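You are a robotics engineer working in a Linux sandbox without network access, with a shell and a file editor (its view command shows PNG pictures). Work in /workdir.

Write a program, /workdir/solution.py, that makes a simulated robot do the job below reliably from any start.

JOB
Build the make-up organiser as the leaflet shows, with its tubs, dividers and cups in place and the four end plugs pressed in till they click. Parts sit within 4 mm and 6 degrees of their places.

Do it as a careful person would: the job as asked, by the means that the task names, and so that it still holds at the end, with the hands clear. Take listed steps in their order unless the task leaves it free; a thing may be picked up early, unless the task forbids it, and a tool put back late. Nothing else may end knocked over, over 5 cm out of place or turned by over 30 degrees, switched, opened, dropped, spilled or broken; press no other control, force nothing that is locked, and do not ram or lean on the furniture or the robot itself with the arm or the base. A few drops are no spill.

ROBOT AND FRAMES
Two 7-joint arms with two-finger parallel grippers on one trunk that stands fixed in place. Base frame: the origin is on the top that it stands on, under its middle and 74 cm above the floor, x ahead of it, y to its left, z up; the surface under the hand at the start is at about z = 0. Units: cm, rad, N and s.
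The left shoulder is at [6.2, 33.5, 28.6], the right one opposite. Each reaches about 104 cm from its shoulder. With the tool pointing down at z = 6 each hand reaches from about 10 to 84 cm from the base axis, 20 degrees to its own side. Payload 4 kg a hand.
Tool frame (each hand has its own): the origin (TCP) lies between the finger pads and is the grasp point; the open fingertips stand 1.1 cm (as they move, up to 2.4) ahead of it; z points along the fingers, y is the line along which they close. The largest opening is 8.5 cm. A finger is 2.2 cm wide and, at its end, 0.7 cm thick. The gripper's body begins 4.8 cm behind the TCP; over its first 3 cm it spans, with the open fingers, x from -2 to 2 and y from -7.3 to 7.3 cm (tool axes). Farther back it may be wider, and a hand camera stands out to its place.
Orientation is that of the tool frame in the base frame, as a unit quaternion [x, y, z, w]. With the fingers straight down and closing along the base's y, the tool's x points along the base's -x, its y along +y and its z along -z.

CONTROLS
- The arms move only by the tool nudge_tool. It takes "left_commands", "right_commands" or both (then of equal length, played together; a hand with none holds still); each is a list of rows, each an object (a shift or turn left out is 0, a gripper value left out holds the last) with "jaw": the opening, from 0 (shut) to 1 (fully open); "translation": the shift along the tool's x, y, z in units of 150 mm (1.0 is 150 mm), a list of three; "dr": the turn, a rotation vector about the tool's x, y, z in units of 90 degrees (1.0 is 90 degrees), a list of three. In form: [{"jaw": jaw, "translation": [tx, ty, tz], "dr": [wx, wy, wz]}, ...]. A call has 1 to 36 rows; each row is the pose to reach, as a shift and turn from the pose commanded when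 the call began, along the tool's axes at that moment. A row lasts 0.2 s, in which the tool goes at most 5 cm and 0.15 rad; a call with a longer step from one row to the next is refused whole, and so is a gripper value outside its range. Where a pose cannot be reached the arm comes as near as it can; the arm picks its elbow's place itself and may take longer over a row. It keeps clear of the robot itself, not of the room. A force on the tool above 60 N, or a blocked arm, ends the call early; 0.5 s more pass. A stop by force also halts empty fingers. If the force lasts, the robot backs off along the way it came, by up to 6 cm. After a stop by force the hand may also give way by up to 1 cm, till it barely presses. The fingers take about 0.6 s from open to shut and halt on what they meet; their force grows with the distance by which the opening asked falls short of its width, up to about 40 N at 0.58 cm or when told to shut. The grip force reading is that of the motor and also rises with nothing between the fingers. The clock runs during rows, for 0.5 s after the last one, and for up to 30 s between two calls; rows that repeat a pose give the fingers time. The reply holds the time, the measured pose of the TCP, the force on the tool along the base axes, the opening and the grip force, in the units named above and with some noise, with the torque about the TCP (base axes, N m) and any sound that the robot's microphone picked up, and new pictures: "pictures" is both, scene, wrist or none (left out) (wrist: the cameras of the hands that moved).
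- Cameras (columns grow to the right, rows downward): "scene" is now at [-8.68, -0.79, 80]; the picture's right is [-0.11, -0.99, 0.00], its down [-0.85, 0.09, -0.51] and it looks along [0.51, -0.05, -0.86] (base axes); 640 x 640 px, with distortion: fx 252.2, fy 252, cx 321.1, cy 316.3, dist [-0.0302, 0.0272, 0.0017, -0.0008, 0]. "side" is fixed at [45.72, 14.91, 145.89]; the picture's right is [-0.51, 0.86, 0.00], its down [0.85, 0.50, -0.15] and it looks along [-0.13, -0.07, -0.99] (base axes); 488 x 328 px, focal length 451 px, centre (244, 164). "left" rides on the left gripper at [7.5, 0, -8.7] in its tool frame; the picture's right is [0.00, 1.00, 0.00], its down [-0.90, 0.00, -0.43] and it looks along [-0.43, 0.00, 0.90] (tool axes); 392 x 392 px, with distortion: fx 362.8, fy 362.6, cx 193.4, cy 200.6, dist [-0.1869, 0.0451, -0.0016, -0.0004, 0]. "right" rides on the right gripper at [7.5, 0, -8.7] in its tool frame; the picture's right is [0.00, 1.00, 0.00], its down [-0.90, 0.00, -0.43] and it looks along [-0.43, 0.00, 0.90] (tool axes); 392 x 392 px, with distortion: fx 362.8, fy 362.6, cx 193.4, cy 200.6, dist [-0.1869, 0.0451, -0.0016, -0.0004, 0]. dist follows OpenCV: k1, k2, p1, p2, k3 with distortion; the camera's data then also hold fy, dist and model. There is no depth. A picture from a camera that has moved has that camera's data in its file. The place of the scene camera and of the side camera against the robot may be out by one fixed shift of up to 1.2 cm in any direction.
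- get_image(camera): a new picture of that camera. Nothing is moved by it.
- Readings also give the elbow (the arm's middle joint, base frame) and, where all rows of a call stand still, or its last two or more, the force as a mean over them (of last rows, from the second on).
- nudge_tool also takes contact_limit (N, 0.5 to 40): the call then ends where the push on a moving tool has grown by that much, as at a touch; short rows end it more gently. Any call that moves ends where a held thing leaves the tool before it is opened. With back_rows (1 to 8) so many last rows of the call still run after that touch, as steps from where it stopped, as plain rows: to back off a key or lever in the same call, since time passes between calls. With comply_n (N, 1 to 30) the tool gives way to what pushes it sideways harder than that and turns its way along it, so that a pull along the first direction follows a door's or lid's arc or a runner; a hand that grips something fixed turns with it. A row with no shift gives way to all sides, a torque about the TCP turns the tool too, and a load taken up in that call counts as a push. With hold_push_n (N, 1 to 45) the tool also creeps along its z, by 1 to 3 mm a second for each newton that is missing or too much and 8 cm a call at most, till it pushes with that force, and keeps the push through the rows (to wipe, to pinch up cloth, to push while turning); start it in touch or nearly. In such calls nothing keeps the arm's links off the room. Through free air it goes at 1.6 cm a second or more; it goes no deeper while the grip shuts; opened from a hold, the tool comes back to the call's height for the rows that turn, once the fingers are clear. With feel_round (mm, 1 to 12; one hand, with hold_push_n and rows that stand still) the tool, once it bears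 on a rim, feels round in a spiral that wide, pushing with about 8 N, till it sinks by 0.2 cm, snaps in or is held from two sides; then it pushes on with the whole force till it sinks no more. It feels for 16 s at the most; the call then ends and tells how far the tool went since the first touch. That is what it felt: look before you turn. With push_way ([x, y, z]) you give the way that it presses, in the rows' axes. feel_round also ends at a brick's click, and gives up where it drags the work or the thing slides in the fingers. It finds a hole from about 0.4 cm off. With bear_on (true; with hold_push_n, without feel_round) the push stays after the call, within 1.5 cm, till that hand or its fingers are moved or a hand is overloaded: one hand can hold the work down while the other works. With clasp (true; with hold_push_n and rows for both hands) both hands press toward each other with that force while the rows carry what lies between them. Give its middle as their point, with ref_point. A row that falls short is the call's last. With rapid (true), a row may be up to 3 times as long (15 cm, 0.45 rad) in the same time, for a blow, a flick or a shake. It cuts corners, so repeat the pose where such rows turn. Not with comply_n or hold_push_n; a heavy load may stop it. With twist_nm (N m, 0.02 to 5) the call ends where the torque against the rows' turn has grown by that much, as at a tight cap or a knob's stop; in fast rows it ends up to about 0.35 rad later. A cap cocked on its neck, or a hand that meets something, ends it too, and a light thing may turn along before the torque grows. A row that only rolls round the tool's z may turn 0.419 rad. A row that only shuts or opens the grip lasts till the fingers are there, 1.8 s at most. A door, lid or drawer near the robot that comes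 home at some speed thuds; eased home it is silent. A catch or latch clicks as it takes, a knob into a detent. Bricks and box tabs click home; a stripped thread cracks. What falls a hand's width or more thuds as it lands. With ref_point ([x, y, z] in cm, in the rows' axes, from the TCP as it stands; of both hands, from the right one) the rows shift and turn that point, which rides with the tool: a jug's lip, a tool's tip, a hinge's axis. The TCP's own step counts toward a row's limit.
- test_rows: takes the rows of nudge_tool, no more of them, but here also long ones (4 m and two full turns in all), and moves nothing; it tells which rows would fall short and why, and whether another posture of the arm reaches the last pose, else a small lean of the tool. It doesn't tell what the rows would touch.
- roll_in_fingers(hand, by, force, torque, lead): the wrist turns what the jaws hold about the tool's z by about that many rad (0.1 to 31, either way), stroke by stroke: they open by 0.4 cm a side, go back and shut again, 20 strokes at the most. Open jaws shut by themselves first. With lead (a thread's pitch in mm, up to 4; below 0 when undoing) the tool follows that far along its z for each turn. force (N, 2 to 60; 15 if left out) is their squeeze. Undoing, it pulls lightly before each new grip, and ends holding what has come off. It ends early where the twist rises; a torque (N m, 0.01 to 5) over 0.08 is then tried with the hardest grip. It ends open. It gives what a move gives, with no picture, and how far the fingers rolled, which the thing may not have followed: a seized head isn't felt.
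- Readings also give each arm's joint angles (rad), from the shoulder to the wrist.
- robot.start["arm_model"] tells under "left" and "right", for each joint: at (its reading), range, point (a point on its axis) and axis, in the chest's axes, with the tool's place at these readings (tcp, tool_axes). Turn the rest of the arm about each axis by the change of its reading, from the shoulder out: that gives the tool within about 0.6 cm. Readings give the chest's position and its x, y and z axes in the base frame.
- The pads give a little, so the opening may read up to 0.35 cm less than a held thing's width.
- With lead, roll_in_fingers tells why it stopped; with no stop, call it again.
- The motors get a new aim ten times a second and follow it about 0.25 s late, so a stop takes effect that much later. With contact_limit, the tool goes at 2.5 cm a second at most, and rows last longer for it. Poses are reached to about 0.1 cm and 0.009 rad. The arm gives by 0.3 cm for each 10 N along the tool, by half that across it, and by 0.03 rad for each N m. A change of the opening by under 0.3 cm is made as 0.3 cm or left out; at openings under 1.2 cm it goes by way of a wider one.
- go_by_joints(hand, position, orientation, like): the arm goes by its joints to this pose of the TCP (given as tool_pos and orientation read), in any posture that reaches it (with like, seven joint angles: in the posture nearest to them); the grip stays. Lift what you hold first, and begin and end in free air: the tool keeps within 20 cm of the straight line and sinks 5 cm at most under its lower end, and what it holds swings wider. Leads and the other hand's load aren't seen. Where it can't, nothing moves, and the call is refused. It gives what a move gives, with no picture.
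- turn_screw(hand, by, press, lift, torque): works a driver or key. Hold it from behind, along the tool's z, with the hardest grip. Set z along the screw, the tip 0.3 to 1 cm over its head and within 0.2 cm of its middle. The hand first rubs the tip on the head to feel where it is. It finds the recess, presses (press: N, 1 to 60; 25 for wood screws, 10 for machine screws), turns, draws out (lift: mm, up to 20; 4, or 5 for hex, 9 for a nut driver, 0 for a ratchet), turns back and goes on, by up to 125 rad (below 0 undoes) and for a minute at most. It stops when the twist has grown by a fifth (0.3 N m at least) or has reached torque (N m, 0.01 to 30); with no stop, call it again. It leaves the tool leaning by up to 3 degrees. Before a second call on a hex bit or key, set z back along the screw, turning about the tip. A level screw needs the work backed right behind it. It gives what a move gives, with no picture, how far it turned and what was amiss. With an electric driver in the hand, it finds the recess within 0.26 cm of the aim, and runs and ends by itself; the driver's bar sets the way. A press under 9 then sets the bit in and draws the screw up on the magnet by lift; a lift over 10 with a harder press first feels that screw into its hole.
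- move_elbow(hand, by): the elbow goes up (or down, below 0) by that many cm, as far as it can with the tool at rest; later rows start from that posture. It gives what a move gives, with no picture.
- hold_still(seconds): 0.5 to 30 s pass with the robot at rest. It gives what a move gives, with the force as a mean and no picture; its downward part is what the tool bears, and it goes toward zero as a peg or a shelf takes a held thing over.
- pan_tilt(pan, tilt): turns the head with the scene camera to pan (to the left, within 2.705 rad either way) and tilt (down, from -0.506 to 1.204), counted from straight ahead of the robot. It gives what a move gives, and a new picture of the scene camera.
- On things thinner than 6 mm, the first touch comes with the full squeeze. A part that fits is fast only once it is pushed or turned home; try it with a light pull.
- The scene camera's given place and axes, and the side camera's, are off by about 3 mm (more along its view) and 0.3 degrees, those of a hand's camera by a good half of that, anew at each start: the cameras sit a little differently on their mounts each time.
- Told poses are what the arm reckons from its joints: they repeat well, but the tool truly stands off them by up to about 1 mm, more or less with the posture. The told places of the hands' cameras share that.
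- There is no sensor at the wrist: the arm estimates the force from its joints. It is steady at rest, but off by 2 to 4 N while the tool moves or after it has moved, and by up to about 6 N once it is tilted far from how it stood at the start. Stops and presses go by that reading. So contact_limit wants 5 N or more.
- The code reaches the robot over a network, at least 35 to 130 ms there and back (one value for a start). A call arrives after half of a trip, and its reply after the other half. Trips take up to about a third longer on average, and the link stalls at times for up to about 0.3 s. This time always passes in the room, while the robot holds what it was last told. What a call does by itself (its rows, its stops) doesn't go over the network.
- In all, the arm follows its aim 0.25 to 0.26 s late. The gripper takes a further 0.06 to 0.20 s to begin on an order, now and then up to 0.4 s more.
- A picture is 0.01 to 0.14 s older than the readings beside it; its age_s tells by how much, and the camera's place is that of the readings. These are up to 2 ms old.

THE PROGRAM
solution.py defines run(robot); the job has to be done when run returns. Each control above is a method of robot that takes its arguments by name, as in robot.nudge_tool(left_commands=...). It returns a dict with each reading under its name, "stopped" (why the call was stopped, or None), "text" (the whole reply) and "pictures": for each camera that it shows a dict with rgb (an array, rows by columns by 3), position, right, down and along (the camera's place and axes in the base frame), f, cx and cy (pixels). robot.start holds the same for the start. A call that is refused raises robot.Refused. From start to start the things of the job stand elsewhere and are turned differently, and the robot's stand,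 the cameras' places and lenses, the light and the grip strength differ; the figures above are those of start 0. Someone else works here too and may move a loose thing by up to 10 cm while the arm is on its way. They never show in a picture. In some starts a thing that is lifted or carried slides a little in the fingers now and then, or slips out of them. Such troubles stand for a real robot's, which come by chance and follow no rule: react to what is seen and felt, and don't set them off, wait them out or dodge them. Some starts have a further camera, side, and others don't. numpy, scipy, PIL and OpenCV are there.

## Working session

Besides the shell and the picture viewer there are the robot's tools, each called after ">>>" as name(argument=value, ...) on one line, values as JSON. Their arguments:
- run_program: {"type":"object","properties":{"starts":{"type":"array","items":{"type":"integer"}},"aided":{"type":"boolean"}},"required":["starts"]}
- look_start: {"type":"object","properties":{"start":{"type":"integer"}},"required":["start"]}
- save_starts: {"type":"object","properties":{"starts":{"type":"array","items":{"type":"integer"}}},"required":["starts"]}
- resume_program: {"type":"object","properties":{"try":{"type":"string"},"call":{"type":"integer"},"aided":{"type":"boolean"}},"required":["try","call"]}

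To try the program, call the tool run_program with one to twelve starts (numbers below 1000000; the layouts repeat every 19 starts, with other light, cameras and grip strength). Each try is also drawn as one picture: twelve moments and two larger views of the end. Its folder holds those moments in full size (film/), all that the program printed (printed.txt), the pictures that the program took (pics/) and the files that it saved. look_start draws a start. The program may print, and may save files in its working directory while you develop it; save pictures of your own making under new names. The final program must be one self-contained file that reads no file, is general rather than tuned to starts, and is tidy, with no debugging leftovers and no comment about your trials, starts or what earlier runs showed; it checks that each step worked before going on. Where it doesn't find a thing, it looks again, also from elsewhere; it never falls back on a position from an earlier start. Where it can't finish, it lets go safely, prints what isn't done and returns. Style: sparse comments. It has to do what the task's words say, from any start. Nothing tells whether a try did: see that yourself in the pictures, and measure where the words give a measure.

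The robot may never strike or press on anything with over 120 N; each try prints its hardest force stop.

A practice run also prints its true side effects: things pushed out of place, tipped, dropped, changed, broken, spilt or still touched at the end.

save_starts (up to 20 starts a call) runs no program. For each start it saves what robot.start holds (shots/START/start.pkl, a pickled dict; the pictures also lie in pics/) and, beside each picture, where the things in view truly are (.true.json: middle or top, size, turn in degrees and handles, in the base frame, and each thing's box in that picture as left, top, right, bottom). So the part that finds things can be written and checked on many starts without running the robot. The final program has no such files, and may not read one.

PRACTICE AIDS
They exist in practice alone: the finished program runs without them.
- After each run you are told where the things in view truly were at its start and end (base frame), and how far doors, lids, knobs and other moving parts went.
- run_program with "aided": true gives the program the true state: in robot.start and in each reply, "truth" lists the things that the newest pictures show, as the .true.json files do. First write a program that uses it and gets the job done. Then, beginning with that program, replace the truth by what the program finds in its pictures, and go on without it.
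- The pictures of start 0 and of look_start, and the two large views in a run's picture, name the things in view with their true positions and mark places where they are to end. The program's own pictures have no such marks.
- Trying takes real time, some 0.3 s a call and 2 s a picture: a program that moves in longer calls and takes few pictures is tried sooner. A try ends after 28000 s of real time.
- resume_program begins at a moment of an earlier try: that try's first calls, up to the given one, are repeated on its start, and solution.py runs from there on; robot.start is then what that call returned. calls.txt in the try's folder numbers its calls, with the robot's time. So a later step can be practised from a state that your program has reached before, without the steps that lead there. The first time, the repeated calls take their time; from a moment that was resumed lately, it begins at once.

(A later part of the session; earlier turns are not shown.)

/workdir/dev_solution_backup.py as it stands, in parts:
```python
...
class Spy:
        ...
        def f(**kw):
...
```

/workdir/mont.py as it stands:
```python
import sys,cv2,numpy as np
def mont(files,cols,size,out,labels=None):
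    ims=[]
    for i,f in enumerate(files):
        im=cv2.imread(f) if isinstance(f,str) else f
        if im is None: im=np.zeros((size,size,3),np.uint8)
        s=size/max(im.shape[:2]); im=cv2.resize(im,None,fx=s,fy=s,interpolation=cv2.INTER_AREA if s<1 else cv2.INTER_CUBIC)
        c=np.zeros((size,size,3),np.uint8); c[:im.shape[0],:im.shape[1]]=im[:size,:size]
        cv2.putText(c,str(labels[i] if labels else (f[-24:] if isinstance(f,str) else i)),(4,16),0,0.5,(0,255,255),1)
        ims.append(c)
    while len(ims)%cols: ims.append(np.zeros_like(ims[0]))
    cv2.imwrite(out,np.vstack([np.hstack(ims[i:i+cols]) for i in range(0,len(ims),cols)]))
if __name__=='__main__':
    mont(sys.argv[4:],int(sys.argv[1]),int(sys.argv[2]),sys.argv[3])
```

>>> run_program(starts=[112,113,114,115,116,117,118,119,120,121,122,123])

```text
start 112: the program ran to its end; ended at 1694 s after 701 calls; force stops 0; side effects: none; picture: runs/057_start112/film.png
truly, at the start (base frame, cm): rack base middle [35.3, 8.2, 1.3], turned 12.0 degrees; grooved shelf middle [42.8, 54.6, 2.0], turned 179.0 degrees; ringed shelf middle [48.2, -23.9, 2.0], turned 17.0 degrees; rack post middle [22.2, 40.0, 4.8], turned -87.0 degrees; rack post middle [21.9, 44.8, 4.8], turned -87.0 degrees; rack post middle [27.8, 40.3, 4.8], turned -87.0 degrees; rack post middle [27.5, 45.1, 4.8], turned -87.0 degrees; little tub middle [24.4, 51.5, 2.5], turned -87.0 degrees; brush cup middle [43.1, 29.1, 3.5], turned -87.0 degrees; shelf divider middle [25.3, 34.3, 2.6], turned -87.0 degrees; rack post middle [21.4, -21.5, 4.8], turned -89.0 degrees; rack post middle [21.5, -26.3, 4.8], turned -89.0 degrees; rack post middle [27.0, -21.4, 4.8], turned -89.0 degrees; rack post middle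 [27.1, -26.2, 4.8], turned -89.0 degrees; little tub middle [24.5, -32.9, 2.5], turned -89.0 degrees; brush cup middle [41.4, -9.1, 3.5], turned -89.0 degrees
truly, at the end (base frame, cm): rack base middle [35.3, 8.2, 1.3], turned 12.0 degrees; grooved shelf middle [35.3, 8.2, 9.6], turned 12.0 degrees; ringed shelf middle [35.3, 8.2, 18.5], turned 12.0 degrees; rack post middle [24.6, 11.4, 13.9], turned -106.0 degrees; rack post middle [46.0, 5.0, 13.9], turned -72.0 degrees; rack post middle [26.8, 1.0, 5.1], turned -130.0 degrees; rack post middle [43.8, 15.4, 13.9], turned -62.0 degrees; little tub middle [39.4, 9.0, 2.8], turned -168.0 degrees; brush cup middle [31.2, 7.3, 21.6], turned 32.0 degrees; shelf divider middle [32.0, 7.5, 11.8], turned -168.0 degrees; rack post middle [46.0, 5.0, 5.1], turned -33.0 degrees; rack post middle [26.8, 1.0, 13.9], turned -169.0 degrees; rack post middle [43.8, 15.4, 5.1], turned 150.0 degrees; rack post middle [24.6, 11.3, 5.1], turned -156.0 degrees; little tub middle [31.3, 7.3, 2.8], turned -168.0 degrees; brush cup middle [39.5, 9.1, 21.6], turned 69.0 degrees
Trouble: the part slipped out of the fingers.
Trouble: the part slipped out of the fingers.
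The organiser is built.

start 113: the program ran to its end; ended at 1156 s after 449 calls; force stops 0; side effects: none; picture: runs/057_start113/film.png
truly, at the start (base frame, cm): rack base middle [31.9, 6.4, 1.3], turned 153.0 degrees; grooved shelf middle [40.7, 41.5, 2.2], turned -90.0 degrees; ringed shelf middle [47.3, -33.3, 2.0], turned 61.0 degrees; rack post middle [23.2, 37.3, 4.8], turned -90.0 degrees; rack post middle [23.2, 42.1, 4.8], turned -90.0 degrees; rack post middle [28.8, 37.3, 4.8], turned -90.0 degrees; rack post middle [28.8, 42.1, 4.8], turned -90.0 degrees; little tub middle [26.0, 48.7, 2.5], turned -90.0 degrees; brush cup middle [43.5, 25.3, 3.5], turned -90.0 degrees; shelf divider middle [26.0, 31.5, 2.6], turned -90.0 degrees; rack post middle [20.5, -26.8, 4.8], turned -91.0 degrees; rack post middle [20.4, -31.6, 4.8], turned -91.0 degrees; rack post middle [26.1, -26.9, 4.8], turned -91.0 degrees; rack post middle [26.0, -31.7, 4.8], turned -91.0 degrees; little tub middle [25.3, -38.7, 2.5], turned -89.0 degrees; brush cup middle [41.1, -15.2, 3.5], turned -91.0 degrees
truly, at the end (base frame, cm): rack base middle [32.1, 6.3, 1.3], turned 153.0 degrees; grooved shelf middle [32.1, 6.3, 9.6], turned 153.0 degrees; ringed shelf middle [32.1, 6.3, 18.5], turned 153.0 degrees; rack post middle [25.9, 15.5, 13.9], turned 174.0 degrees; rack post middle [21.0, 6.1, 13.9], turned -159.0 degrees; rack post middle [21.0, 6.1, 5.1], turned -108.0 degrees; rack post middle [38.4, -2.9, 5.1], turned -146.0 degrees; little tub middle [35.8, 4.3, 2.8], turned 153.0 degrees; brush cup middle [28.4, 8.2, 21.6], turned -139.0 degrees; shelf divider middle [35.2, 4.8, 11.8], turned 153.0 degrees; rack post middle [38.4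, -2.9, 13.9], turned 174.0 degrees; rack post middle [43.3, 6.5, 13.9], turned 180.0 degrees; rack post middle [25.8, 15.5, 5.1], turned -171.0 degrees; rack post middle [43.3, 6.5, 5.1], turned -174.0 degrees; little tub middle [28.5, 8.2, 2.8], turned -27.0 degrees; brush cup middle [35.9, 4.4, 21.6], turned -72.0 degrees
The organiser is built.

start 114: the program ran to its end; ended at 1238 s after 508 calls; force stops 0; side effects: none; picture: runs/057_start114/film.png
truly, at the start (base frame, cm): rack base middle [31.6, -8.3, 1.3], turned 10.0 degrees; grooved shelf middle [51.6, 29.5, 2.0], turned -8.0 degrees; ringed shelf middle [45.4, -40.7, 2.2], turned -94.0 degrees; rack post middle [27.5, 22.1, 4.8], turned -90.0 degrees; rack post middle [27.5, 26.9, 4.8], turned -90.0 degrees; rack post middle [33.1, 22.2, 4.8], turned -90.0 degrees; rack post middle [33.1, 27.0, 4.8], turned -90.0 degrees; little tub middle [30.2, 33.6, 2.5], turned -90.0 degrees; brush cup middle [47.9, 10.3, 3.5], turned -90.0 degrees; shelf divider middle [30.3, 16.4, 2.6], turned -90.0 degrees; rack post middle [27.3, -35.2, 4.8], turned -93.0 degrees; rack post middle [27.0, -40.0, 4.8], turned -93.0 degrees; rack post middle [32.9, -35.5, 4.8], turned -93.0 degrees; rack post middle [32.6, -40.3, 4.8], turned -93.0 degrees; little tub middle [29.4, -46.8, 2.5], turned -94.0 degrees; brush cup middle [48.3, -24.5, 3.5], turned -94.0 degrees
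truly, at the end (base frame, cm): rack base middle [31.7, -8.3, 1.3], turned 10.0 degrees; grooved shelf middle [31.8, -8.3, 9.6], turned -170.0 degrees; ringed shelf middle [31.8, -8.3, 18.5], turned 10.0 degrees; rack post middle [21.1, -4.8, 5.1], turned -71.0 degrees; rack post middle [42.4, -11.7, 13.9], turned -37.0 degrees; rack post middle [42.3, -11.7, 5.1], turned -58.0 degrees; rack post middle [23.1, -15.3, 5.1], turned -87.0 degrees; little tub middle [27.7, -9.1, 2.8], turned -170.0 degrees; brush cup middle [35.9, -7.5, 21.6], turned -107.0 degrees; shelf divider middle [35.1, -7.7, 11.8], turned -170.0 degrees; rack post middle [23.1, -15.3, 13.9], turned -91.0 degrees; rack post middle [21.2, -4.9, 13.9], turned -59.0 degrees; rack post middle [40.4, -1.3, 5.1], turned 165.0 degrees; rack post middle [40.5, -1.3, 13.9], turned 71.0 degrees; little tub middle [35.8, -7.4, 2.8], turned 10.0 degrees; brush cup middle [27.7, -9.0, 21.6], turned -6.0 degrees
The organiser is built.

start 115: the program ran to its end; ended at 1448 s after 604 calls; force stops 0; side effects: none; picture: runs/057_start115/film.png
truly, at the start (base frame, cm): rack base middle [40.4, 9.2, 1.3], turned -84.0 degrees; grooved shelf middle [40.7, 46.5, 2.2], turned -90.0 degrees; ringed shelf middle [40.7, -25.5, 2.2], turned -90.0 degrees; rack post middle [23.2, 42.3, 4.8], turned -90.0 degrees; rack post middle [23.2, 47.1, 4.8], turned -90.0 degrees; rack post middle [28.8, 42.3, 4.8], turned -90.0 degrees; rack post middle [28.8, 47.1, 4.8], turned -90.0 degrees; little tub middle [26.0, 53.7, 2.5], turned -90.0 degrees; brush cup middle [45.2, 29.4, 3.5], turned 177.0 degrees; shelf divider middle [26.0, 36.5, 2.6], turned -90.0 degrees; rack post middle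 [23.2, -21.3, 4.8], turned -90.0 degrees; rack post middle [23.2, -26.1, 4.8], turned -90.0 degrees; rack post middle [28.8, -21.3, 4.8], turned -90.0 degrees; rack post middle [28.8, -26.1, 4.8], turned -90.0 degrees; little tub middle [26.0, -32.7, 2.5], turned -90.0 degrees; brush cup middle [43.5, -9.3, 3.5], turned -90.0 degrees
truly, at the end (base frame, cm): rack base middle [40.3, 9.2, 1.3], turned -85.0 degrees; grooved shelf middle [40.3, 9.2, 9.6], turned -85.0 degrees; ringed shelf middle [40.3, 9.2, 18.5], turned 95.0 degrees; rack post middle [44.7, 19.5, 13.9], turned -47.0 degrees; rack post middle [34.1, 18.5, 13.9], turned -113.0 degrees; rack post middle [46.5, 0.0, 13.9], turned 91.0 degrees; rack post middle [46.5, -0.1, 5.1], turned 77.0 degrees; little tub middle [40.6, 5.0, 2.8], turned 96.0 degrees; brush cup middle [40.8, 5.0, 21.6], turned -148.0 degrees; shelf divider middle [40.7, 5.8, 11.8], turned 95.0 degrees; rack post middle [35.9, -1.0, 5.1], turned -171.0 degrees; rack post middle [36.0, -1.0, 13.9], turned -160.0 degrees; rack post middle [34.1, 18.5, 5.1], turned 176.0 degrees; rack post middle [44.7, 19.4, 5.1], turned 169.0 degrees; little tub middle [39.8, 13.4, 2.8], turned 95.0 degrees; brush cup middle [39.9, 13.5, 21.6], turned -114.0 degrees
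Trouble: the part slipped out of the fingers.
The organiser is built.

start 116: the program ran to its end; ended at 1315 s after 534 calls; force stops 0; side effects: none; picture: runs/057_start116/film.png
truly, at the start (base frame, cm): rack base middle [29.7, 9.1, 1.3], turned 32.0 degrees; grooved shelf middle [42.3, 55.1, 2.0], turned 171.0 degrees; ringed shelf middle [44.0, -29.3, 2.0], turned 41.0 degrees; rack post middle [20.0, 42.6, 4.8], turned -90.0 degrees; rack post middle [20.0, 47.4, 4.8], turned -90.0 degrees; rack post middle [25.6, 42.6, 4.8], turned -90.0 degrees; rack post middle [25.6, 47.4, 4.8], turned -90.0 degrees; little tub middle [22.8, 54.0, 2.5], turned -90.0 degrees; brush cup middle [41.7, 30.2, 3.5], turned 120.0 degrees; shelf divider middle [22.7, 36.8, 2.6], turned -90.0 degrees; rack post middle [18.9, -21.0, 4.8], turned -91.0 degrees; rack post middle [18.8, -25.8, 4.8], turned -91.0 degrees; rack post middle [24.5, -21.1, 4.8], turned -91.0 degrees; rack post middle [24.4, -25.9, 4.8], turned -91.0 degrees; little tub middle [21.5, -32.5, 2.5], turned -91.0 degrees; brush cup middle [40.7, -12.0, 3.5], turned 77.0 degrees
truly, at the end (base frame, cm): rack base middle [29.8, 9.0, 1.3], turned 32.0 degrees; grooved shelf middle [29.8, 9.0, 9.6], turned 32.0 degrees; ringed shelf middle [29.8, 9.0, 18.5], turned 32.0 degrees; rack post middle [18.7, 8.3, 13.9], turned -179.0 degrees; rack post middle [40.9, 9.7, 13.9], turned 80.0 degrees; rack post middle [24.3, -0.7, 5.1], turned -179.0 degrees; rack post middle [35.3, 18.7, 13.9], turned 153.0 degrees; little tub middle [33.3, 11.1, 2.8], turned -148.0 degrees; brush cup middle [33.5, 11.2, 21.6], turned -119.0 degrees; shelf divider middle [27.0, 7.1, 11.8],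 turned -148.0 degrees; rack post middle [40.9, 9.7, 5.1], turned -4.0 degrees; rack post middle [24.3, -0.7, 13.9], turned -164.0 degrees; rack post middle [35.3, 18.7, 5.1], turned 162.0 degrees; rack post middle [18.7, 8.3, 5.1], turned -137.0 degrees; little tub middle [26.4, 6.7, 2.8], turned -148.0 degrees; brush cup middle [26.3, 6.7, 21.6], turned 48.0 degrees
The organiser is built.

start 117: the program ran to its end; ended at 1247 s after 502 calls; force stops 0; side effects: none; picture: runs/057_start117/film.png
truly, at the start (base frame, cm): rack base middle [34.4, 4.9, 1.3], turned 4.0 degrees; grooved shelf middle [40.7, 36.5, 2.2], turned -90.0 degrees; ringed shelf middle [45.9, -33.7, 2.0], turned -3.0 degrees; rack post middle [23.2, 32.3, 4.8], turned -90.0 degrees; rack post middle [23.2, 37.1, 4.8], turned -90.0 degrees; rack post middle [28.8, 32.3, 4.8], turned -90.0 degrees; rack post middle [28.8, 37.1, 4.8], turned -90.0 degrees; little tub middle [26.0, 43.7, 2.5], turned -90.0 degrees; brush cup middle [44.3, 19.5, 3.5], turned 77.0 degrees; shelf divider middle [26.0, 26.5, 2.6], turned -90.0 degrees; rack post middle [21.7, -29.0, 4.8], turned -90.0 degrees; rack post middle [21.7, -33.8, 4.8], turned -90.0 degrees; rack post middle [27.3, -28.9, 4.8], turned -90.0 degrees; rack post middle [27.3, -33.7, 4.8], turned -90.0 degrees; little tub middle [24.5, -40.4, 2.5], turned -90.0 degrees; brush cup middle [41.9, -16.9, 3.5], turned -90.0 degrees
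truly, at the end (base frame, cm): rack base middle [34.4, 4.8, 1.3], turned 4.0 degrees; grooved shelf middle [34.4, 4.8, 9.6], turned -176.0 degrees; ringed shelf middle [34.5, 4.8, 18.5], turned 4.0 degrees; rack post middle [44.6, 0.2, 13.9], turned -8.0 degrees; rack post middle [43.9, 10.7, 13.9], turned -64.0 degrees; rack post middle [44.5, 0.2, 5.1], turned 164.0 degrees; rack post middle [24.3, 9.4, 5.1], turned -137.0 degrees; little tub middle [38.6, 4.9, 2.8], turned -176.0 degrees; brush cup middle [38.7, 5.1, 21.6], turned -126.0 degrees; shelf divider middle [37.8, 5.0, 11.8], turned -176.0 degrees; rack post middle [24.3, 9.4, 13.9], turned 162.0 degrees; rack post middle [43.8, 10.7, 5.1], turned 145.0 degrees; little tub middle [30.3, 4.5, 2.8], turned -176.0 degrees; brush cup middle [30.4, 4.5, 21.6], turned -47.0 degrees; shelf divider middle [30.9, 4.6, 11.8], turned 4.0 degrees; end plug middle [24.3, 9.4, 20.2], turned -172.0 degrees
The organiser is built.

start 118: the program ran to its end; ended at 1199 s after 454 calls; force stops 0; side effects: none; picture: runs/057_start118/film.png
truly, at the start (base frame, cm): rack base middle [34.2, -2.4, 1.3], turned 177.0 degrees; grooved shelf middle [39.1, 34.4, 2.2], turned -90.0 degrees; ringed shelf middle [44.2, -37.3, 2.0], turned 14.0 degrees; rack post middle [21.5, 30.3, 4.8], turned -90.0 degrees; rack post middle [21.6, 35.1, 4.8], turned -90.0 degrees; rack post middle [27.1, 30.3, 4.8], turned -90.0 degrees; rack post middle [27.2, 35.1, 4.8], turned -90.0 degrees; little tub middle [24.4, 41.7, 2.5], turned -90.0 degrees; brush cup middle [41.8, 18.2, 3.5], turned -90.0 degrees; shelf divider middle [24.3, 24.5, 2.6], turned -90.0 degrees; rack post middle [21.6, -31.9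, 4.8], turned -88.0 degrees; rack post middle [21.7, -36.7, 4.8], turned -88.0 degrees; rack post middle [27.2, -31.7, 4.8], turned -88.0 degrees; rack post middle [27.3, -36.5, 4.8], turned -88.0 degrees; little tub middle [24.7, -43.2, 2.5], turned -88.0 degrees; brush cup middle [40.7, -18.3, 3.5], turned -167.0 degrees
truly, at the end (base frame, cm): rack base middle [34.3, -2.5, 1.3], turned 177.0 degrees; grooved shelf middle [34.3, -2.5, 9.6], turned 177.0 degrees; ringed shelf middle [34.3, -2.5, 18.5], turned 177.0 degrees; rack post middle [43.8, -8.3, 13.9], turned 49.0 degrees; rack post middle [44.4, 2.3, 13.9], turned 95.0 degrees; rack post middle [43.8, -8.3, 5.1], turned 31.0 degrees; rack post middle [44.4, 2.3, 5.1], turned 108.0 degrees; little tub middle [30.2, -2.3, 2.8], turned 177.0 degrees; brush cup middle [38.5, -2.8, 21.6], turned 33.0 degrees; shelf divider middle [30.9, -2.4, 11.8], turned 177.0 degrees; rack post middle [24.8, 3.4, 13.9], turned -144.0 degrees; rack post middle [24.2, -7.2, 13.9], turned -70.0 degrees; rack post middle [24.2, -7.2, 5.1], turned -160.0 degrees; rack post middle [24.8, 3.4, 5.1], turned -53.0 degrees; little tub middle [38.4, -2.6, 2.8], turned -3.0 degrees; brush cup middle [30.0, -2.2, 21.6], turned 68.0 degrees
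The organiser is built.

start 119: the program ran to its end; ended at 1281 s after 505 calls; force stops 0; side effects: none; picture: runs/057_start119/film.png
truly, at the start (base frame, cm): rack base middle [36.4, 3.9, 1.3], turned 14.0 degrees; grooved shelf middle [49.4, 46.3, 2.0], turned 20.0 degrees; ringed shelf middle [44.8, -37.5, 2.0], turned 100.0 degrees; rack post middle [27.9, 36.1, 4.8], turned -89.0 degrees; rack post middle [27.8, 40.9, 4.8], turned -89.0 degrees; rack post middle [33.5, 36.1, 4.8], turned -89.0 degrees; rack post middle [33.4, 40.9, 4.8], turned -89.0 degrees; little tub middle [30.6, 47.5, 2.5], turned -89.0 degrees; brush cup middle [45.8, 24.4, 3.5], turned -10.0 degrees; shelf divider middle [30.7, 30.3, 2.6], turned -89.0 degrees; rack post middle [27.2, -27.4, 4.8], turned -93.0 degrees; rack post middle [26.9, -32.2, 4.8], turned -93.0 degrees; rack post middle [32.8, -27.7, 4.8], turned -93.0 degrees; rack post middle [32.5, -32.5, 4.8], turned -93.0 degrees; little tub middle [29.4, -39.0, 2.5], turned -93.0 degrees; brush cup middle [48.1, -16.5, 3.5], turned -93.0 degrees
truly, at the end (base frame, cm): rack base middle [36.5, 4.1, 1.3], turned 15.0 degrees; grooved shelf middle [36.5, 4.1, 9.6], turned 15.0 degrees; ringed shelf middle [36.6, 4.1, 18.5], turned 15.0 degrees; rack post middle [25.7, 6.7, 13.9], turned -114.0 degrees; rack post middle [47.4, 1.5, 13.9], turned -96.0 degrees; rack post middle [44.7, 11.7, 5.1], turned 94.0 degrees; rack post middle [44.7, 11.8, 13.9], turned -135.0 degrees; little tub middle [32.6, 3.1, 2.8], turned -165.0 degrees; brush cup middle [40.7, 5.2, 21.6], turned 164.0 degrees; shelf divider middle [33.3, 3.2, 11.8], turned -165.0 degrees; rack post middle [28.4, -3.5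, 5.1], turned -102.0 degrees; rack post middle [28.4, -3.5, 13.9], turned -143.0 degrees; rack post middle [47.3, 1.5, 5.1], turned 153.0 degrees; rack post middle [25.7, 6.8, 5.1], turned -130.0 degrees; little tub middle [40.5, 5.2, 2.8], turned 14.0 degrees; brush cup middle [32.5, 3.1, 21.6], turned 175.0 degrees
Trouble: the part slipped out of the fingers.
Trouble: the part slipped out of the fingers.
The organiser is built.

start 120: the program ran to its end; ended at 1120 s after 445 calls; force stops 0; side effects: none; picture: runs/057_start120/film.png
truly, at the start (base frame, cm): rack base middle [33.6, 5.8, 1.3], turned -89.0 degrees; grooved shelf middle [40.9, 44.1, 2.0], turned 118.0 degrees; ringed shelf middle [35.0, -35.7, 2.0], turned -93.0 degrees; rack post middle [17.4, 37.1, 4.8], turned -92.0 degrees; rack post middle [17.6, 41.9, 4.8], turned -92.0 degrees; rack post middle [23.0, 36.9, 4.8], turned -92.0 degrees; rack post middle [23.2, 41.7, 4.8], turned -92.0 degrees; little tub middle [20.7, 48.4, 2.5], turned -92.0 degrees; brush cup middle [37.2, 24.3, 3.5], turned -92.0 degrees; shelf divider middle [20.0, 31.2, 2.6], turned -92.0 degrees; rack post middle [18.2, -26.3, 4.8], turned -90.0 degrees; rack post middle [18.2, -31.1, 4.8], turned -90.0 degrees; rack post middle [23.8, -26.3, 4.8], turned -90.0 degrees; rack post middle [23.8, -31.1, 4.8], turned -90.0 degrees; little tub middle [21.0, -37.7, 2.5], turned -90.0 degrees; brush cup middle [38.5, -14.3, 3.5], turned -90.0 degrees
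truly, at the end (base frame, cm): rack base middle [33.6, 5.7, 1.3], turned -88.0 degrees; grooved shelf middle [33.7, 5.7, 9.6], turned 92.0 degrees; ringed shelf middle [33.7, 5.7, 18.5], turned -88.0 degrees; rack post middle [28.7, -4.3, 13.9], turned -74.0 degrees; rack post middle [38.7, 15.6, 13.9], turned -59.0 degrees; rack post middle [28.1, 15.3, 13.9], turned 164.0 degrees; rack post middle [38.7, 15.6, 5.1], turned 103.0 degrees; little tub middle [33.6, 9.7, 2.8], turned 92.0 degrees; brush cup middle [33.8, 1.4, 21.6], turned 128.0 degrees; shelf divider middle [33.6, 9.1, 11.8], turned -88.0 degrees; rack post middle [28.1, 15.3, 5.1], turned 180.0 degrees; little tub middle [33.8, 1.6, 2.8], turned -88.0 degrees; brush cup middle [33.6, 9.9, 21.6], turned -128.0 degrees; shelf divider middle [33.8, 2.3, 11.8], turned -88.0 degrees; end plug middle [39.3, -3.9, 20.2], turned -25.0 degrees; end plug middle [38.7, 15.7, 20.2], turned -27.0 degrees
The organiser is built.

start 121: the program ran to its end; ended at 1332 s after 524 calls; force stops 0; side effects: none; picture: runs/057_start121/film.png
truly, at the start (base frame, cm): rack base middle [33.2, 9.4, 1.3], turned -98.0 degrees; grooved shelf middle [45.7, 46.5, 2.2], turned -90.0 degrees; ringed shelf middle [47.9, -31.2, 2.0], turned 127.0 degrees; rack post middle [28.2, 42.3, 4.8], turned -90.0 degrees; rack post middle [28.2, 47.1, 4.8], turned -90.0 degrees; rack post middle [33.8, 42.3, 4.8], turned -90.0 degrees; rack post middle [33.8, 47.1, 4.8], turned -90.0 degrees; little tub middle [31.0, 53.7, 2.5], turned -90.0 degrees; brush cup middle [48.5, 30.3, 3.5], turned -90.0 degrees; shelf divider middle [31.0, 36.5, 2.6], turned -90.0 degrees; rack post middle [26.3, -21.3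, 4.8], turned -97.0 degrees; rack post middle [25.7, -26.1, 4.8], turned -97.0 degrees; rack post middle [31.8, -22.0, 4.8], turned -97.0 degrees; rack post middle [31.2, -26.8, 4.8], turned -97.0 degrees; little tub middle [27.6, -33.0, 2.5], turned -97.0 degrees; brush cup middle [44.3, -10.7, 3.5], turned -36.0 degrees
truly, at the end (base frame, cm): rack base middle [33.4, 9.4, 1.3], turned -98.0 degrees; grooved shelf middle [33.4, 9.4, 9.6], turned -98.0 degrees; ringed shelf middle [33.4, 9.4, 18.5], turned 82.0 degrees; rack post middle [37.3, -1.0, 5.1], turned 72.0 degrees; rack post middle [26.8, 0.5, 13.9], turned -95.0 degrees; rack post middle [26.8, 0.4, 5.1], turned -118.0 degrees; rack post middle [40.0, 18.4, 13.9], turned -161.0 degrees; little tub middle [34.0, 13.5, 2.8], turned -98.0 degrees; brush cup middle [32.9, 5.3, 21.6], turned -73.0 degrees; shelf divider middle [33.9, 12.7, 11.8], turned -98.0 degrees; rack post middle [40.0, 18.4, 5.1], turned -178.0 degrees; rack post middle [29.5, 19.8, 5.1], turned 151.0 degrees; rack post middle [29.5, 19.9, 13.9], turned -159.0 degrees; little tub middle [32.9, 5.4, 2.8], turned -98.0 degrees; brush cup middle [34.0, 13.6, 21.6], turned -26.0 degrees; shelf divider middle [32.9, 6.1, 11.8], turned -98.0 degrees
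The organiser is built.

start 122: the program ran to its end; ended at 1224 s after 465 calls; force stops 0; side effects: none; picture: runs/057_start122/film.png
truly, at the start (base frame, cm): rack base middle [24.3, -2.8, 1.3], turned 145.0 degrees; grooved shelf middle [43.5, 33.9, 2.0], turned -17.0 degrees; ringed shelf middle [40.0, -49.4, 2.0], turned -127.0 degrees; rack post middle [18.2, 27.3, 4.8], turned -90.0 degrees; rack post middle [18.2, 32.1, 4.8], turned -90.0 degrees; rack post middle [23.8, 27.3, 4.8], turned -90.0 degrees; rack post middle [23.8, 32.1, 4.8], turned -90.0 degrees; little tub middle [21.0, 38.7, 2.5], turned -90.0 degrees; brush cup middle [38.5, 15.3, 3.5], turned -90.0 degrees; shelf divider middle [21.0, 21.5, 2.6], turned -90.0 degrees; rack post middle [18.2, -36.3, 4.8], turned -90.0 degrees; rack post middle [18.2, -41.1, 4.8], turned -90.0 degrees; rack post middle [23.8, -36.3, 4.8], turned -90.0 degrees; rack post middle [23.8, -41.1, 4.8], turned -90.0 degrees; little tub middle [21.0, -47.7, 2.5], turned -90.0 degrees; brush cup middle [34.1, -26.6, 3.5], turned 28.0 degrees
truly, at the end (base frame, cm): rack base middle [24.4, -2.9, 1.3], turned 145.0 degrees; grooved shelf middle [24.4, -2.9, 9.6], turned -35.0 degrees; ringed shelf middle [24.4, -2.9, 18.5], turned -35.0 degrees; rack post middle [29.4, -12.9, 5.1], turned -30.0 degrees; rack post middle [35.5, -4.1, 13.9], turned -46.0 degrees; rack post middle [13.4, -1.6, 5.1], turned -67.0 degrees; rack post middle [19.4, 7.0, 5.1], turned -144.0 degrees; little tub middle [21.1, -0.6, 2.8], turned 145.0 degrees; brush cup middle [27.9, -5.3, 21.6], turned -12.0 degrees; shelf divider middle [27.3, -4.8, 11.8], turned -35.0 degrees; rack post middle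 [19.4, 7.0, 13.9], turned -89.0 degrees; rack post middle [13.4, -1.7, 13.9], turned -69.0 degrees; little tub middle [27.9, -5.3, 2.8], turned -35.0 degrees; brush cup middle [21.0, -0.5, 21.6], turned -57.0 degrees; shelf divider middle [21.7, -1.0, 11.8], turned -35.0 degrees; end plug middle [13.4, -1.7, 20.2], turned 0.0 degrees
Trouble: the part slipped out of the fingers.
Trouble: the plug isn't where it was.
The organiser is built.

start 123: the program ran to its end; ended at 1227 s after 466 calls; force stops 0; side effects: none; picture: runs/057_start123/film.png
truly, at the start (base frame, cm): rack base middle [35.6, 5.6, 1.3], turned 158.0 degrees; grooved shelf middle [46.8, 37.7, 2.0], turned -177.0 degrees; ringed shelf middle [46.1, -30.0, 2.0], turned -34.0 degrees; rack post middle [23.2, 37.3, 4.8], turned -90.0 degrees; rack post middle [23.2, 42.1, 4.8], turned -90.0 degrees; rack post middle [28.8, 37.3, 4.8], turned -90.0 degrees; rack post middle [28.8, 42.1, 4.8], turned -90.0 degrees; little tub middle [26.0, 48.7, 2.5], turned -90.0 degrees; brush cup middle [43.5, 25.3, 3.5], turned -90.0 degrees; shelf divider middle [26.0, 31.5, 2.6], turned -90.0 degrees; rack post middle [23.2, -26.3, 4.8], turned -90.0 degrees; rack post middle [23.2, -31.1, 4.8], turned -90.0 degrees; rack post middle [28.8, -26.3, 4.8], turned -90.0 degrees; rack post middle [28.8, -31.1, 4.8], turned -90.0 degrees; little tub middle [26.0, -37.7, 2.5], turned -90.0 degrees; brush cup middle [43.5, -14.3, 3.5], turned -90.0 degrees
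truly, at the end (base frame, cm): rack base middle [35.6, 5.5, 1.3], turned 157.0 degrees; grooved shelf middle [35.6, 5.5, 9.6], turned 157.0 degrees; ringed shelf middle [35.7, 5.5, 18.5], turned -23.0 degrees; rack post middle [42.7, -3.2, 13.9], turned 82.0 degrees; rack post middle [28.7, 14.2, 13.9], turned 113.0 degrees; rack post middle [46.7, 6.6, 5.1], turned 75.0 degrees; rack post middle [24.6, 4.4, 13.9], turned 180.0 degrees; little tub middle [39.4, 3.8, 2.8], turned 157.0 degrees; brush cup middle [31.8, 7.1, 21.6], turned -147.0 degrees; shelf divider middle [38.8, 4.2, 11.8], turned 158.0 degrees; rack post middle [42.6, -3.2, 5.1], turned -71.0 degrees; rack post middle [46.7, 6.6, 13.9], turned 29.0 degrees; rack post middle [24.5, 4.4, 5.1], turned -119.0 degrees; rack post middle [28.6, 14.2, 5.1], turned 149.0 degrees; little tub middle [31.9, 7.1, 2.8], turned -23.0 degrees; brush cup middle [39.6, 3.9, 21.6], turned 147.0 degrees
Trouble: the part slipped out of the fingers.
The organiser is built.
```

```bash
cd /workdir && cat ends.py && python ends.py 057 && cmp solution.py final_v11.py && cmp solution.py runs/057_start112/solution.py && echo "solution.py is the tested file"; grep -nE "open\(|pickle|truth|aided|import " solution.py; grep -nE "#" solution.py | grep -v "# ---" | cut -c1-150; for s in 112 113 114 115 116 117 118 119 120 121 122 123; do echo -n "$s: "; grep -ciE "click|snap" runs/057_start$s/calls.txt; done | tr '\n' ' '; ls runs/057_start112
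```

```text
"""ends.py RUNPREFIX... : the large end view of each try, cropped round the organiser"""
import sys,glob,cv2,numpy as np
ims=[]
for pre in sys.argv[1:]:
    for d in sorted(glob.glob('runs/%s_start*'%pre),key=lambda d:int(d.split('start')[1])):
        fs=sorted(glob.glob(d+'/film/*'))
        f=[f for f in fs if 'end' not in f.split('/')[-1]][-1]
        im=cv2.imread(f); h,w=im.shape[:2]
        im=cv2.resize(im[int(.13*h):int(.63*h),int(.2*w):int(.7*w)],(380,380),interpolation=cv2.INTER_CUBIC)
        cv2.putText(im,d.split('start')[1],(5,20),0,.7,(0,255,255),2); ims.append(im)
while len(ims)%4: ims.append(0*ims[0])
cv2.imwrite('v/e.png',np.vstack([np.hstack(ims[i:i+4]) for i in range(0,len(ims),4)]))
solution.py is the tested file
2:from itertools import chain, product
4:import cv2
5:import numpy as np
6:from scipy.spatial.transform import Rotation
593:# how a part can rest: its turn, the level where it shows best, the step of headings, how many look alike from afar
732:    if kind == "plug":  # its few edges drown in glare
773:TALL, CLIMB = 150, 34  # what stands for a wall, and how far a hand rises to get over something
775:SAG = 1.4  # room for a held part to slide down in the fingers
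933:        # rows count from the commanded pose, which the reading shows only with some scatter
1262:# kind, what it goes on, its places there, how deep it enters
1274:# width between the fingers, how far they reach below the top, and the points on the top with the tool's headings
1284:# rough holds for a part that is hemmed in or tipped over: width, how far inside the pads' corner the site lies,
1285:# greatest skew, and the sites with the lines along which the fingers close
1298:PLUG_HEAD, PLUG_PROUD = 1.2, 0.85  # how tall a plug's head is, and how high it stands at most till it is pressed
1310:        elif kind == "plug":  # so short a head needs the pads' lowest corner right by it
1341:            # at the low edge of a propped divider, a finger that leans with it would meet the floor
1431:# where the cameras look from: x, y (on the arm's side), the tool's heading (toward that side) and tilt
1572:            if all(seat.kind != "tub" for seat in self.open_seats()):  # from afar, a tub on an edge looks seated
1587:        if part.kind in FLOORS:  # seen from close by, black shines grey
1619:        if seat.kind == "tub":  # it may lean on one side of its frame
1651:            # posts that stand in the way of a divider go first
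1749:        self.scene.forget(part)  # even a miss may shift it
1812:            if 0.25 < short - seat.depth < 1:  # higher than any edge: it has slid down in the fingers
1859:            if not arm.clicked:  # under load the arm gives sideways, which cocks the plug
1977:        seat.depth = 0 if held_well else 3  # it may hang lower than it is thought to, so feel down from higher up
112: 0 113: 0 114: 0 115: 0 116: 0 117: 0 118: 0 119: 0 120: 0 121: 0 122: 0 123: 0 calls.txt
film
film.png
pics
printed.txt
solution.py
```

View /workdir/v/e.png

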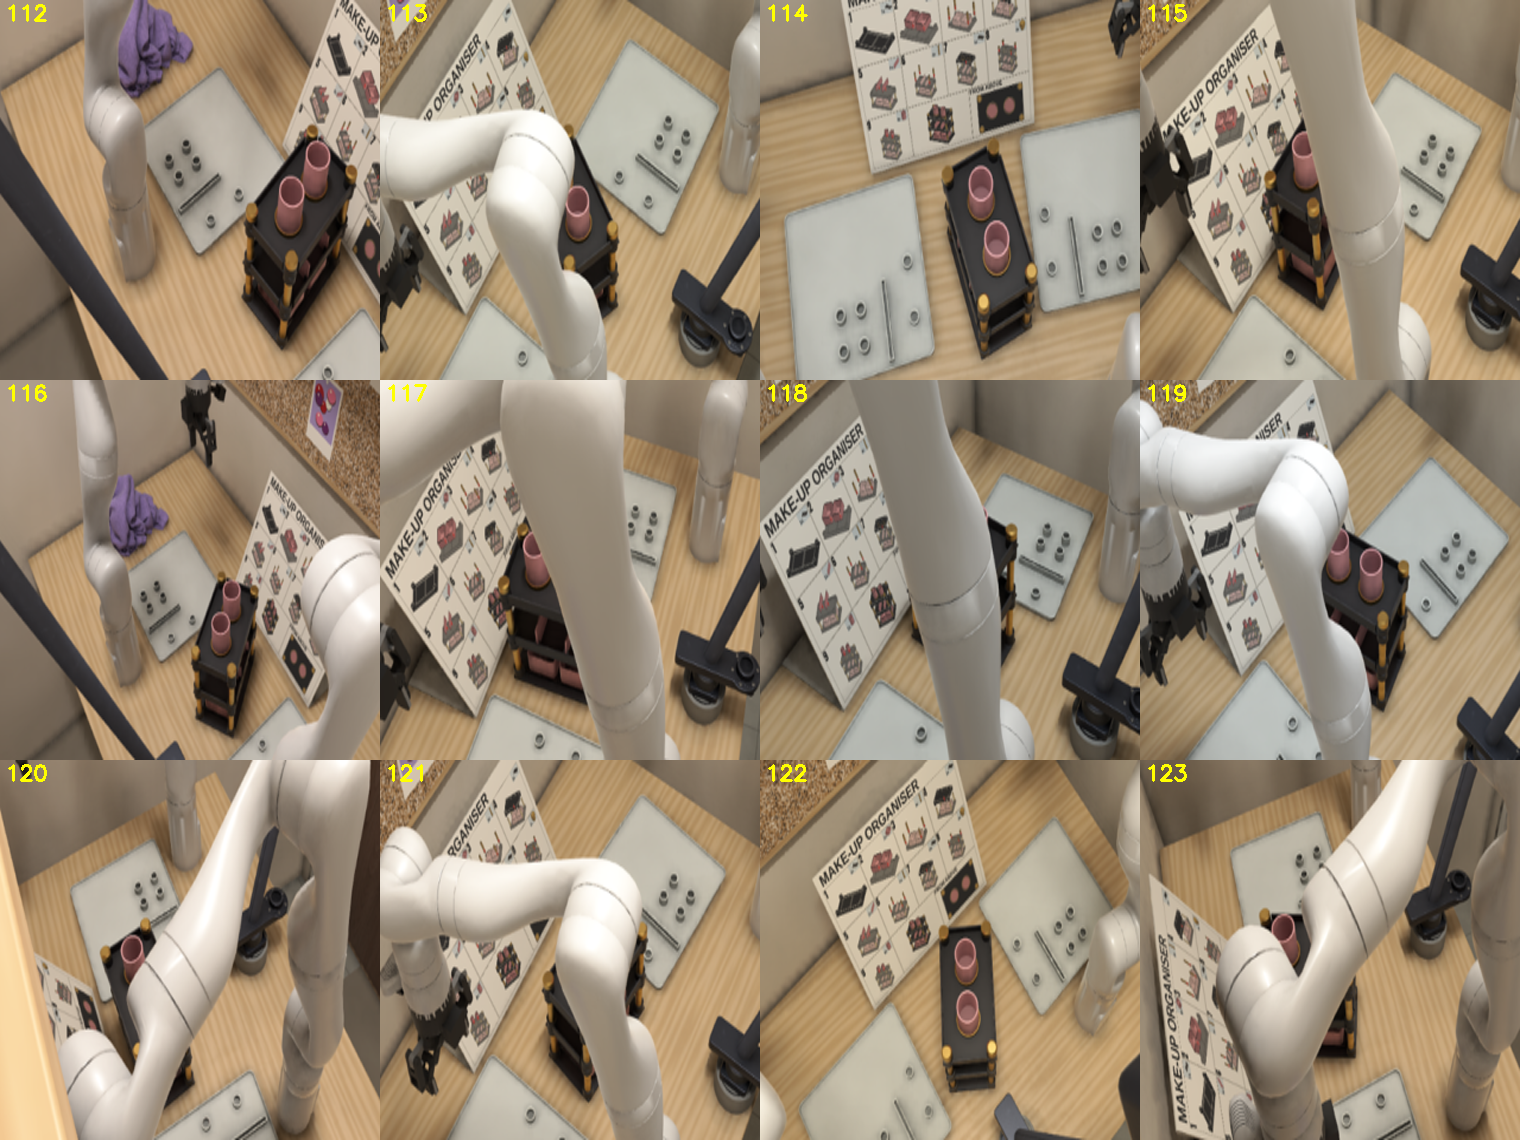

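```bash
cd /workdir && python - <<'EOF'
import glob
from mont import mont
fs=[];lab=[]
for s in (113,115,117,118,119,120,121,123):
    P=sorted(glob.glob(f'runs/057_start{s}/pics/*.png'),key=lambda f:int(f.split('/')[-1].split('_')[0]))
    P=[p for p in P if 'left' in p or 'right' in p]
    for p in (P[-5],P[-1]): fs.append(p); lab.append(f"{s} {p.split('/')[-1][:-4]}")
mont(fs,4,360,'v/o.png',lab)
EOF
```

```text
(no output)
```

View /workdir/v/o.png

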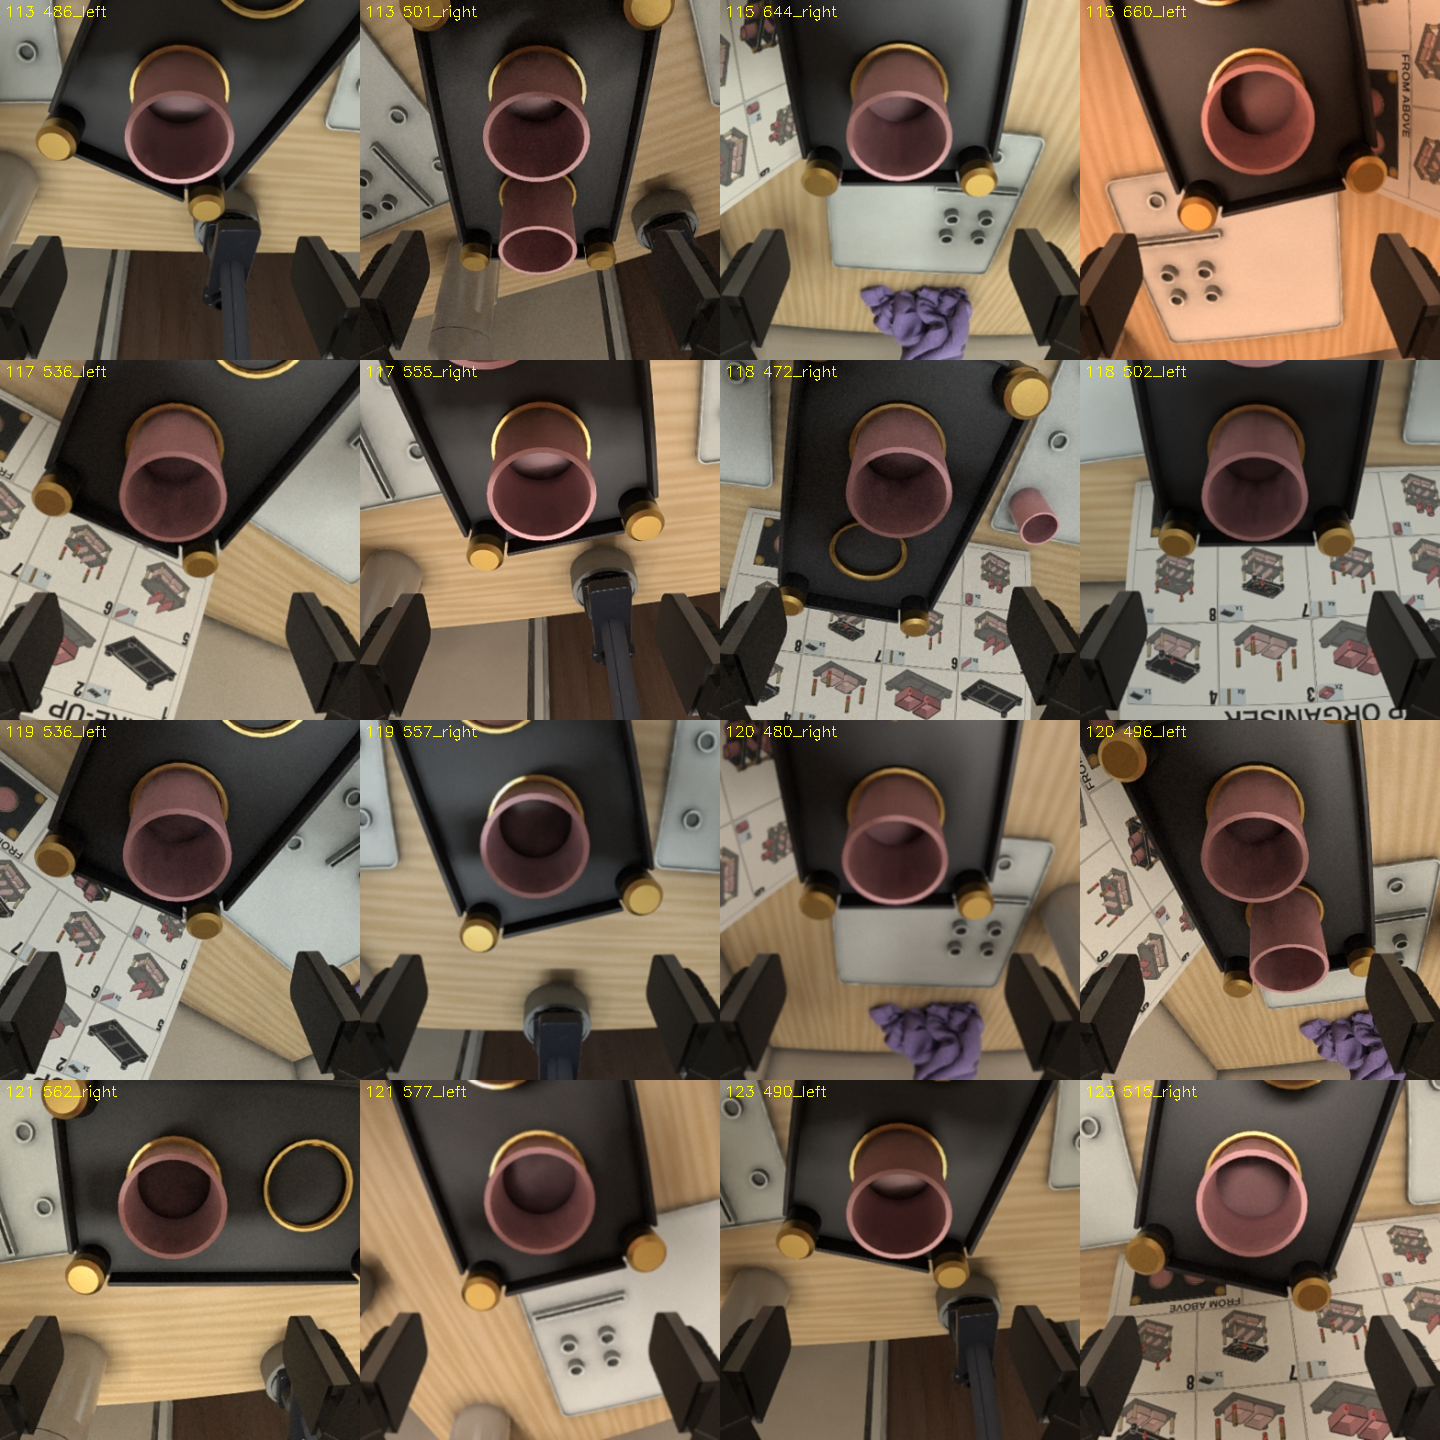

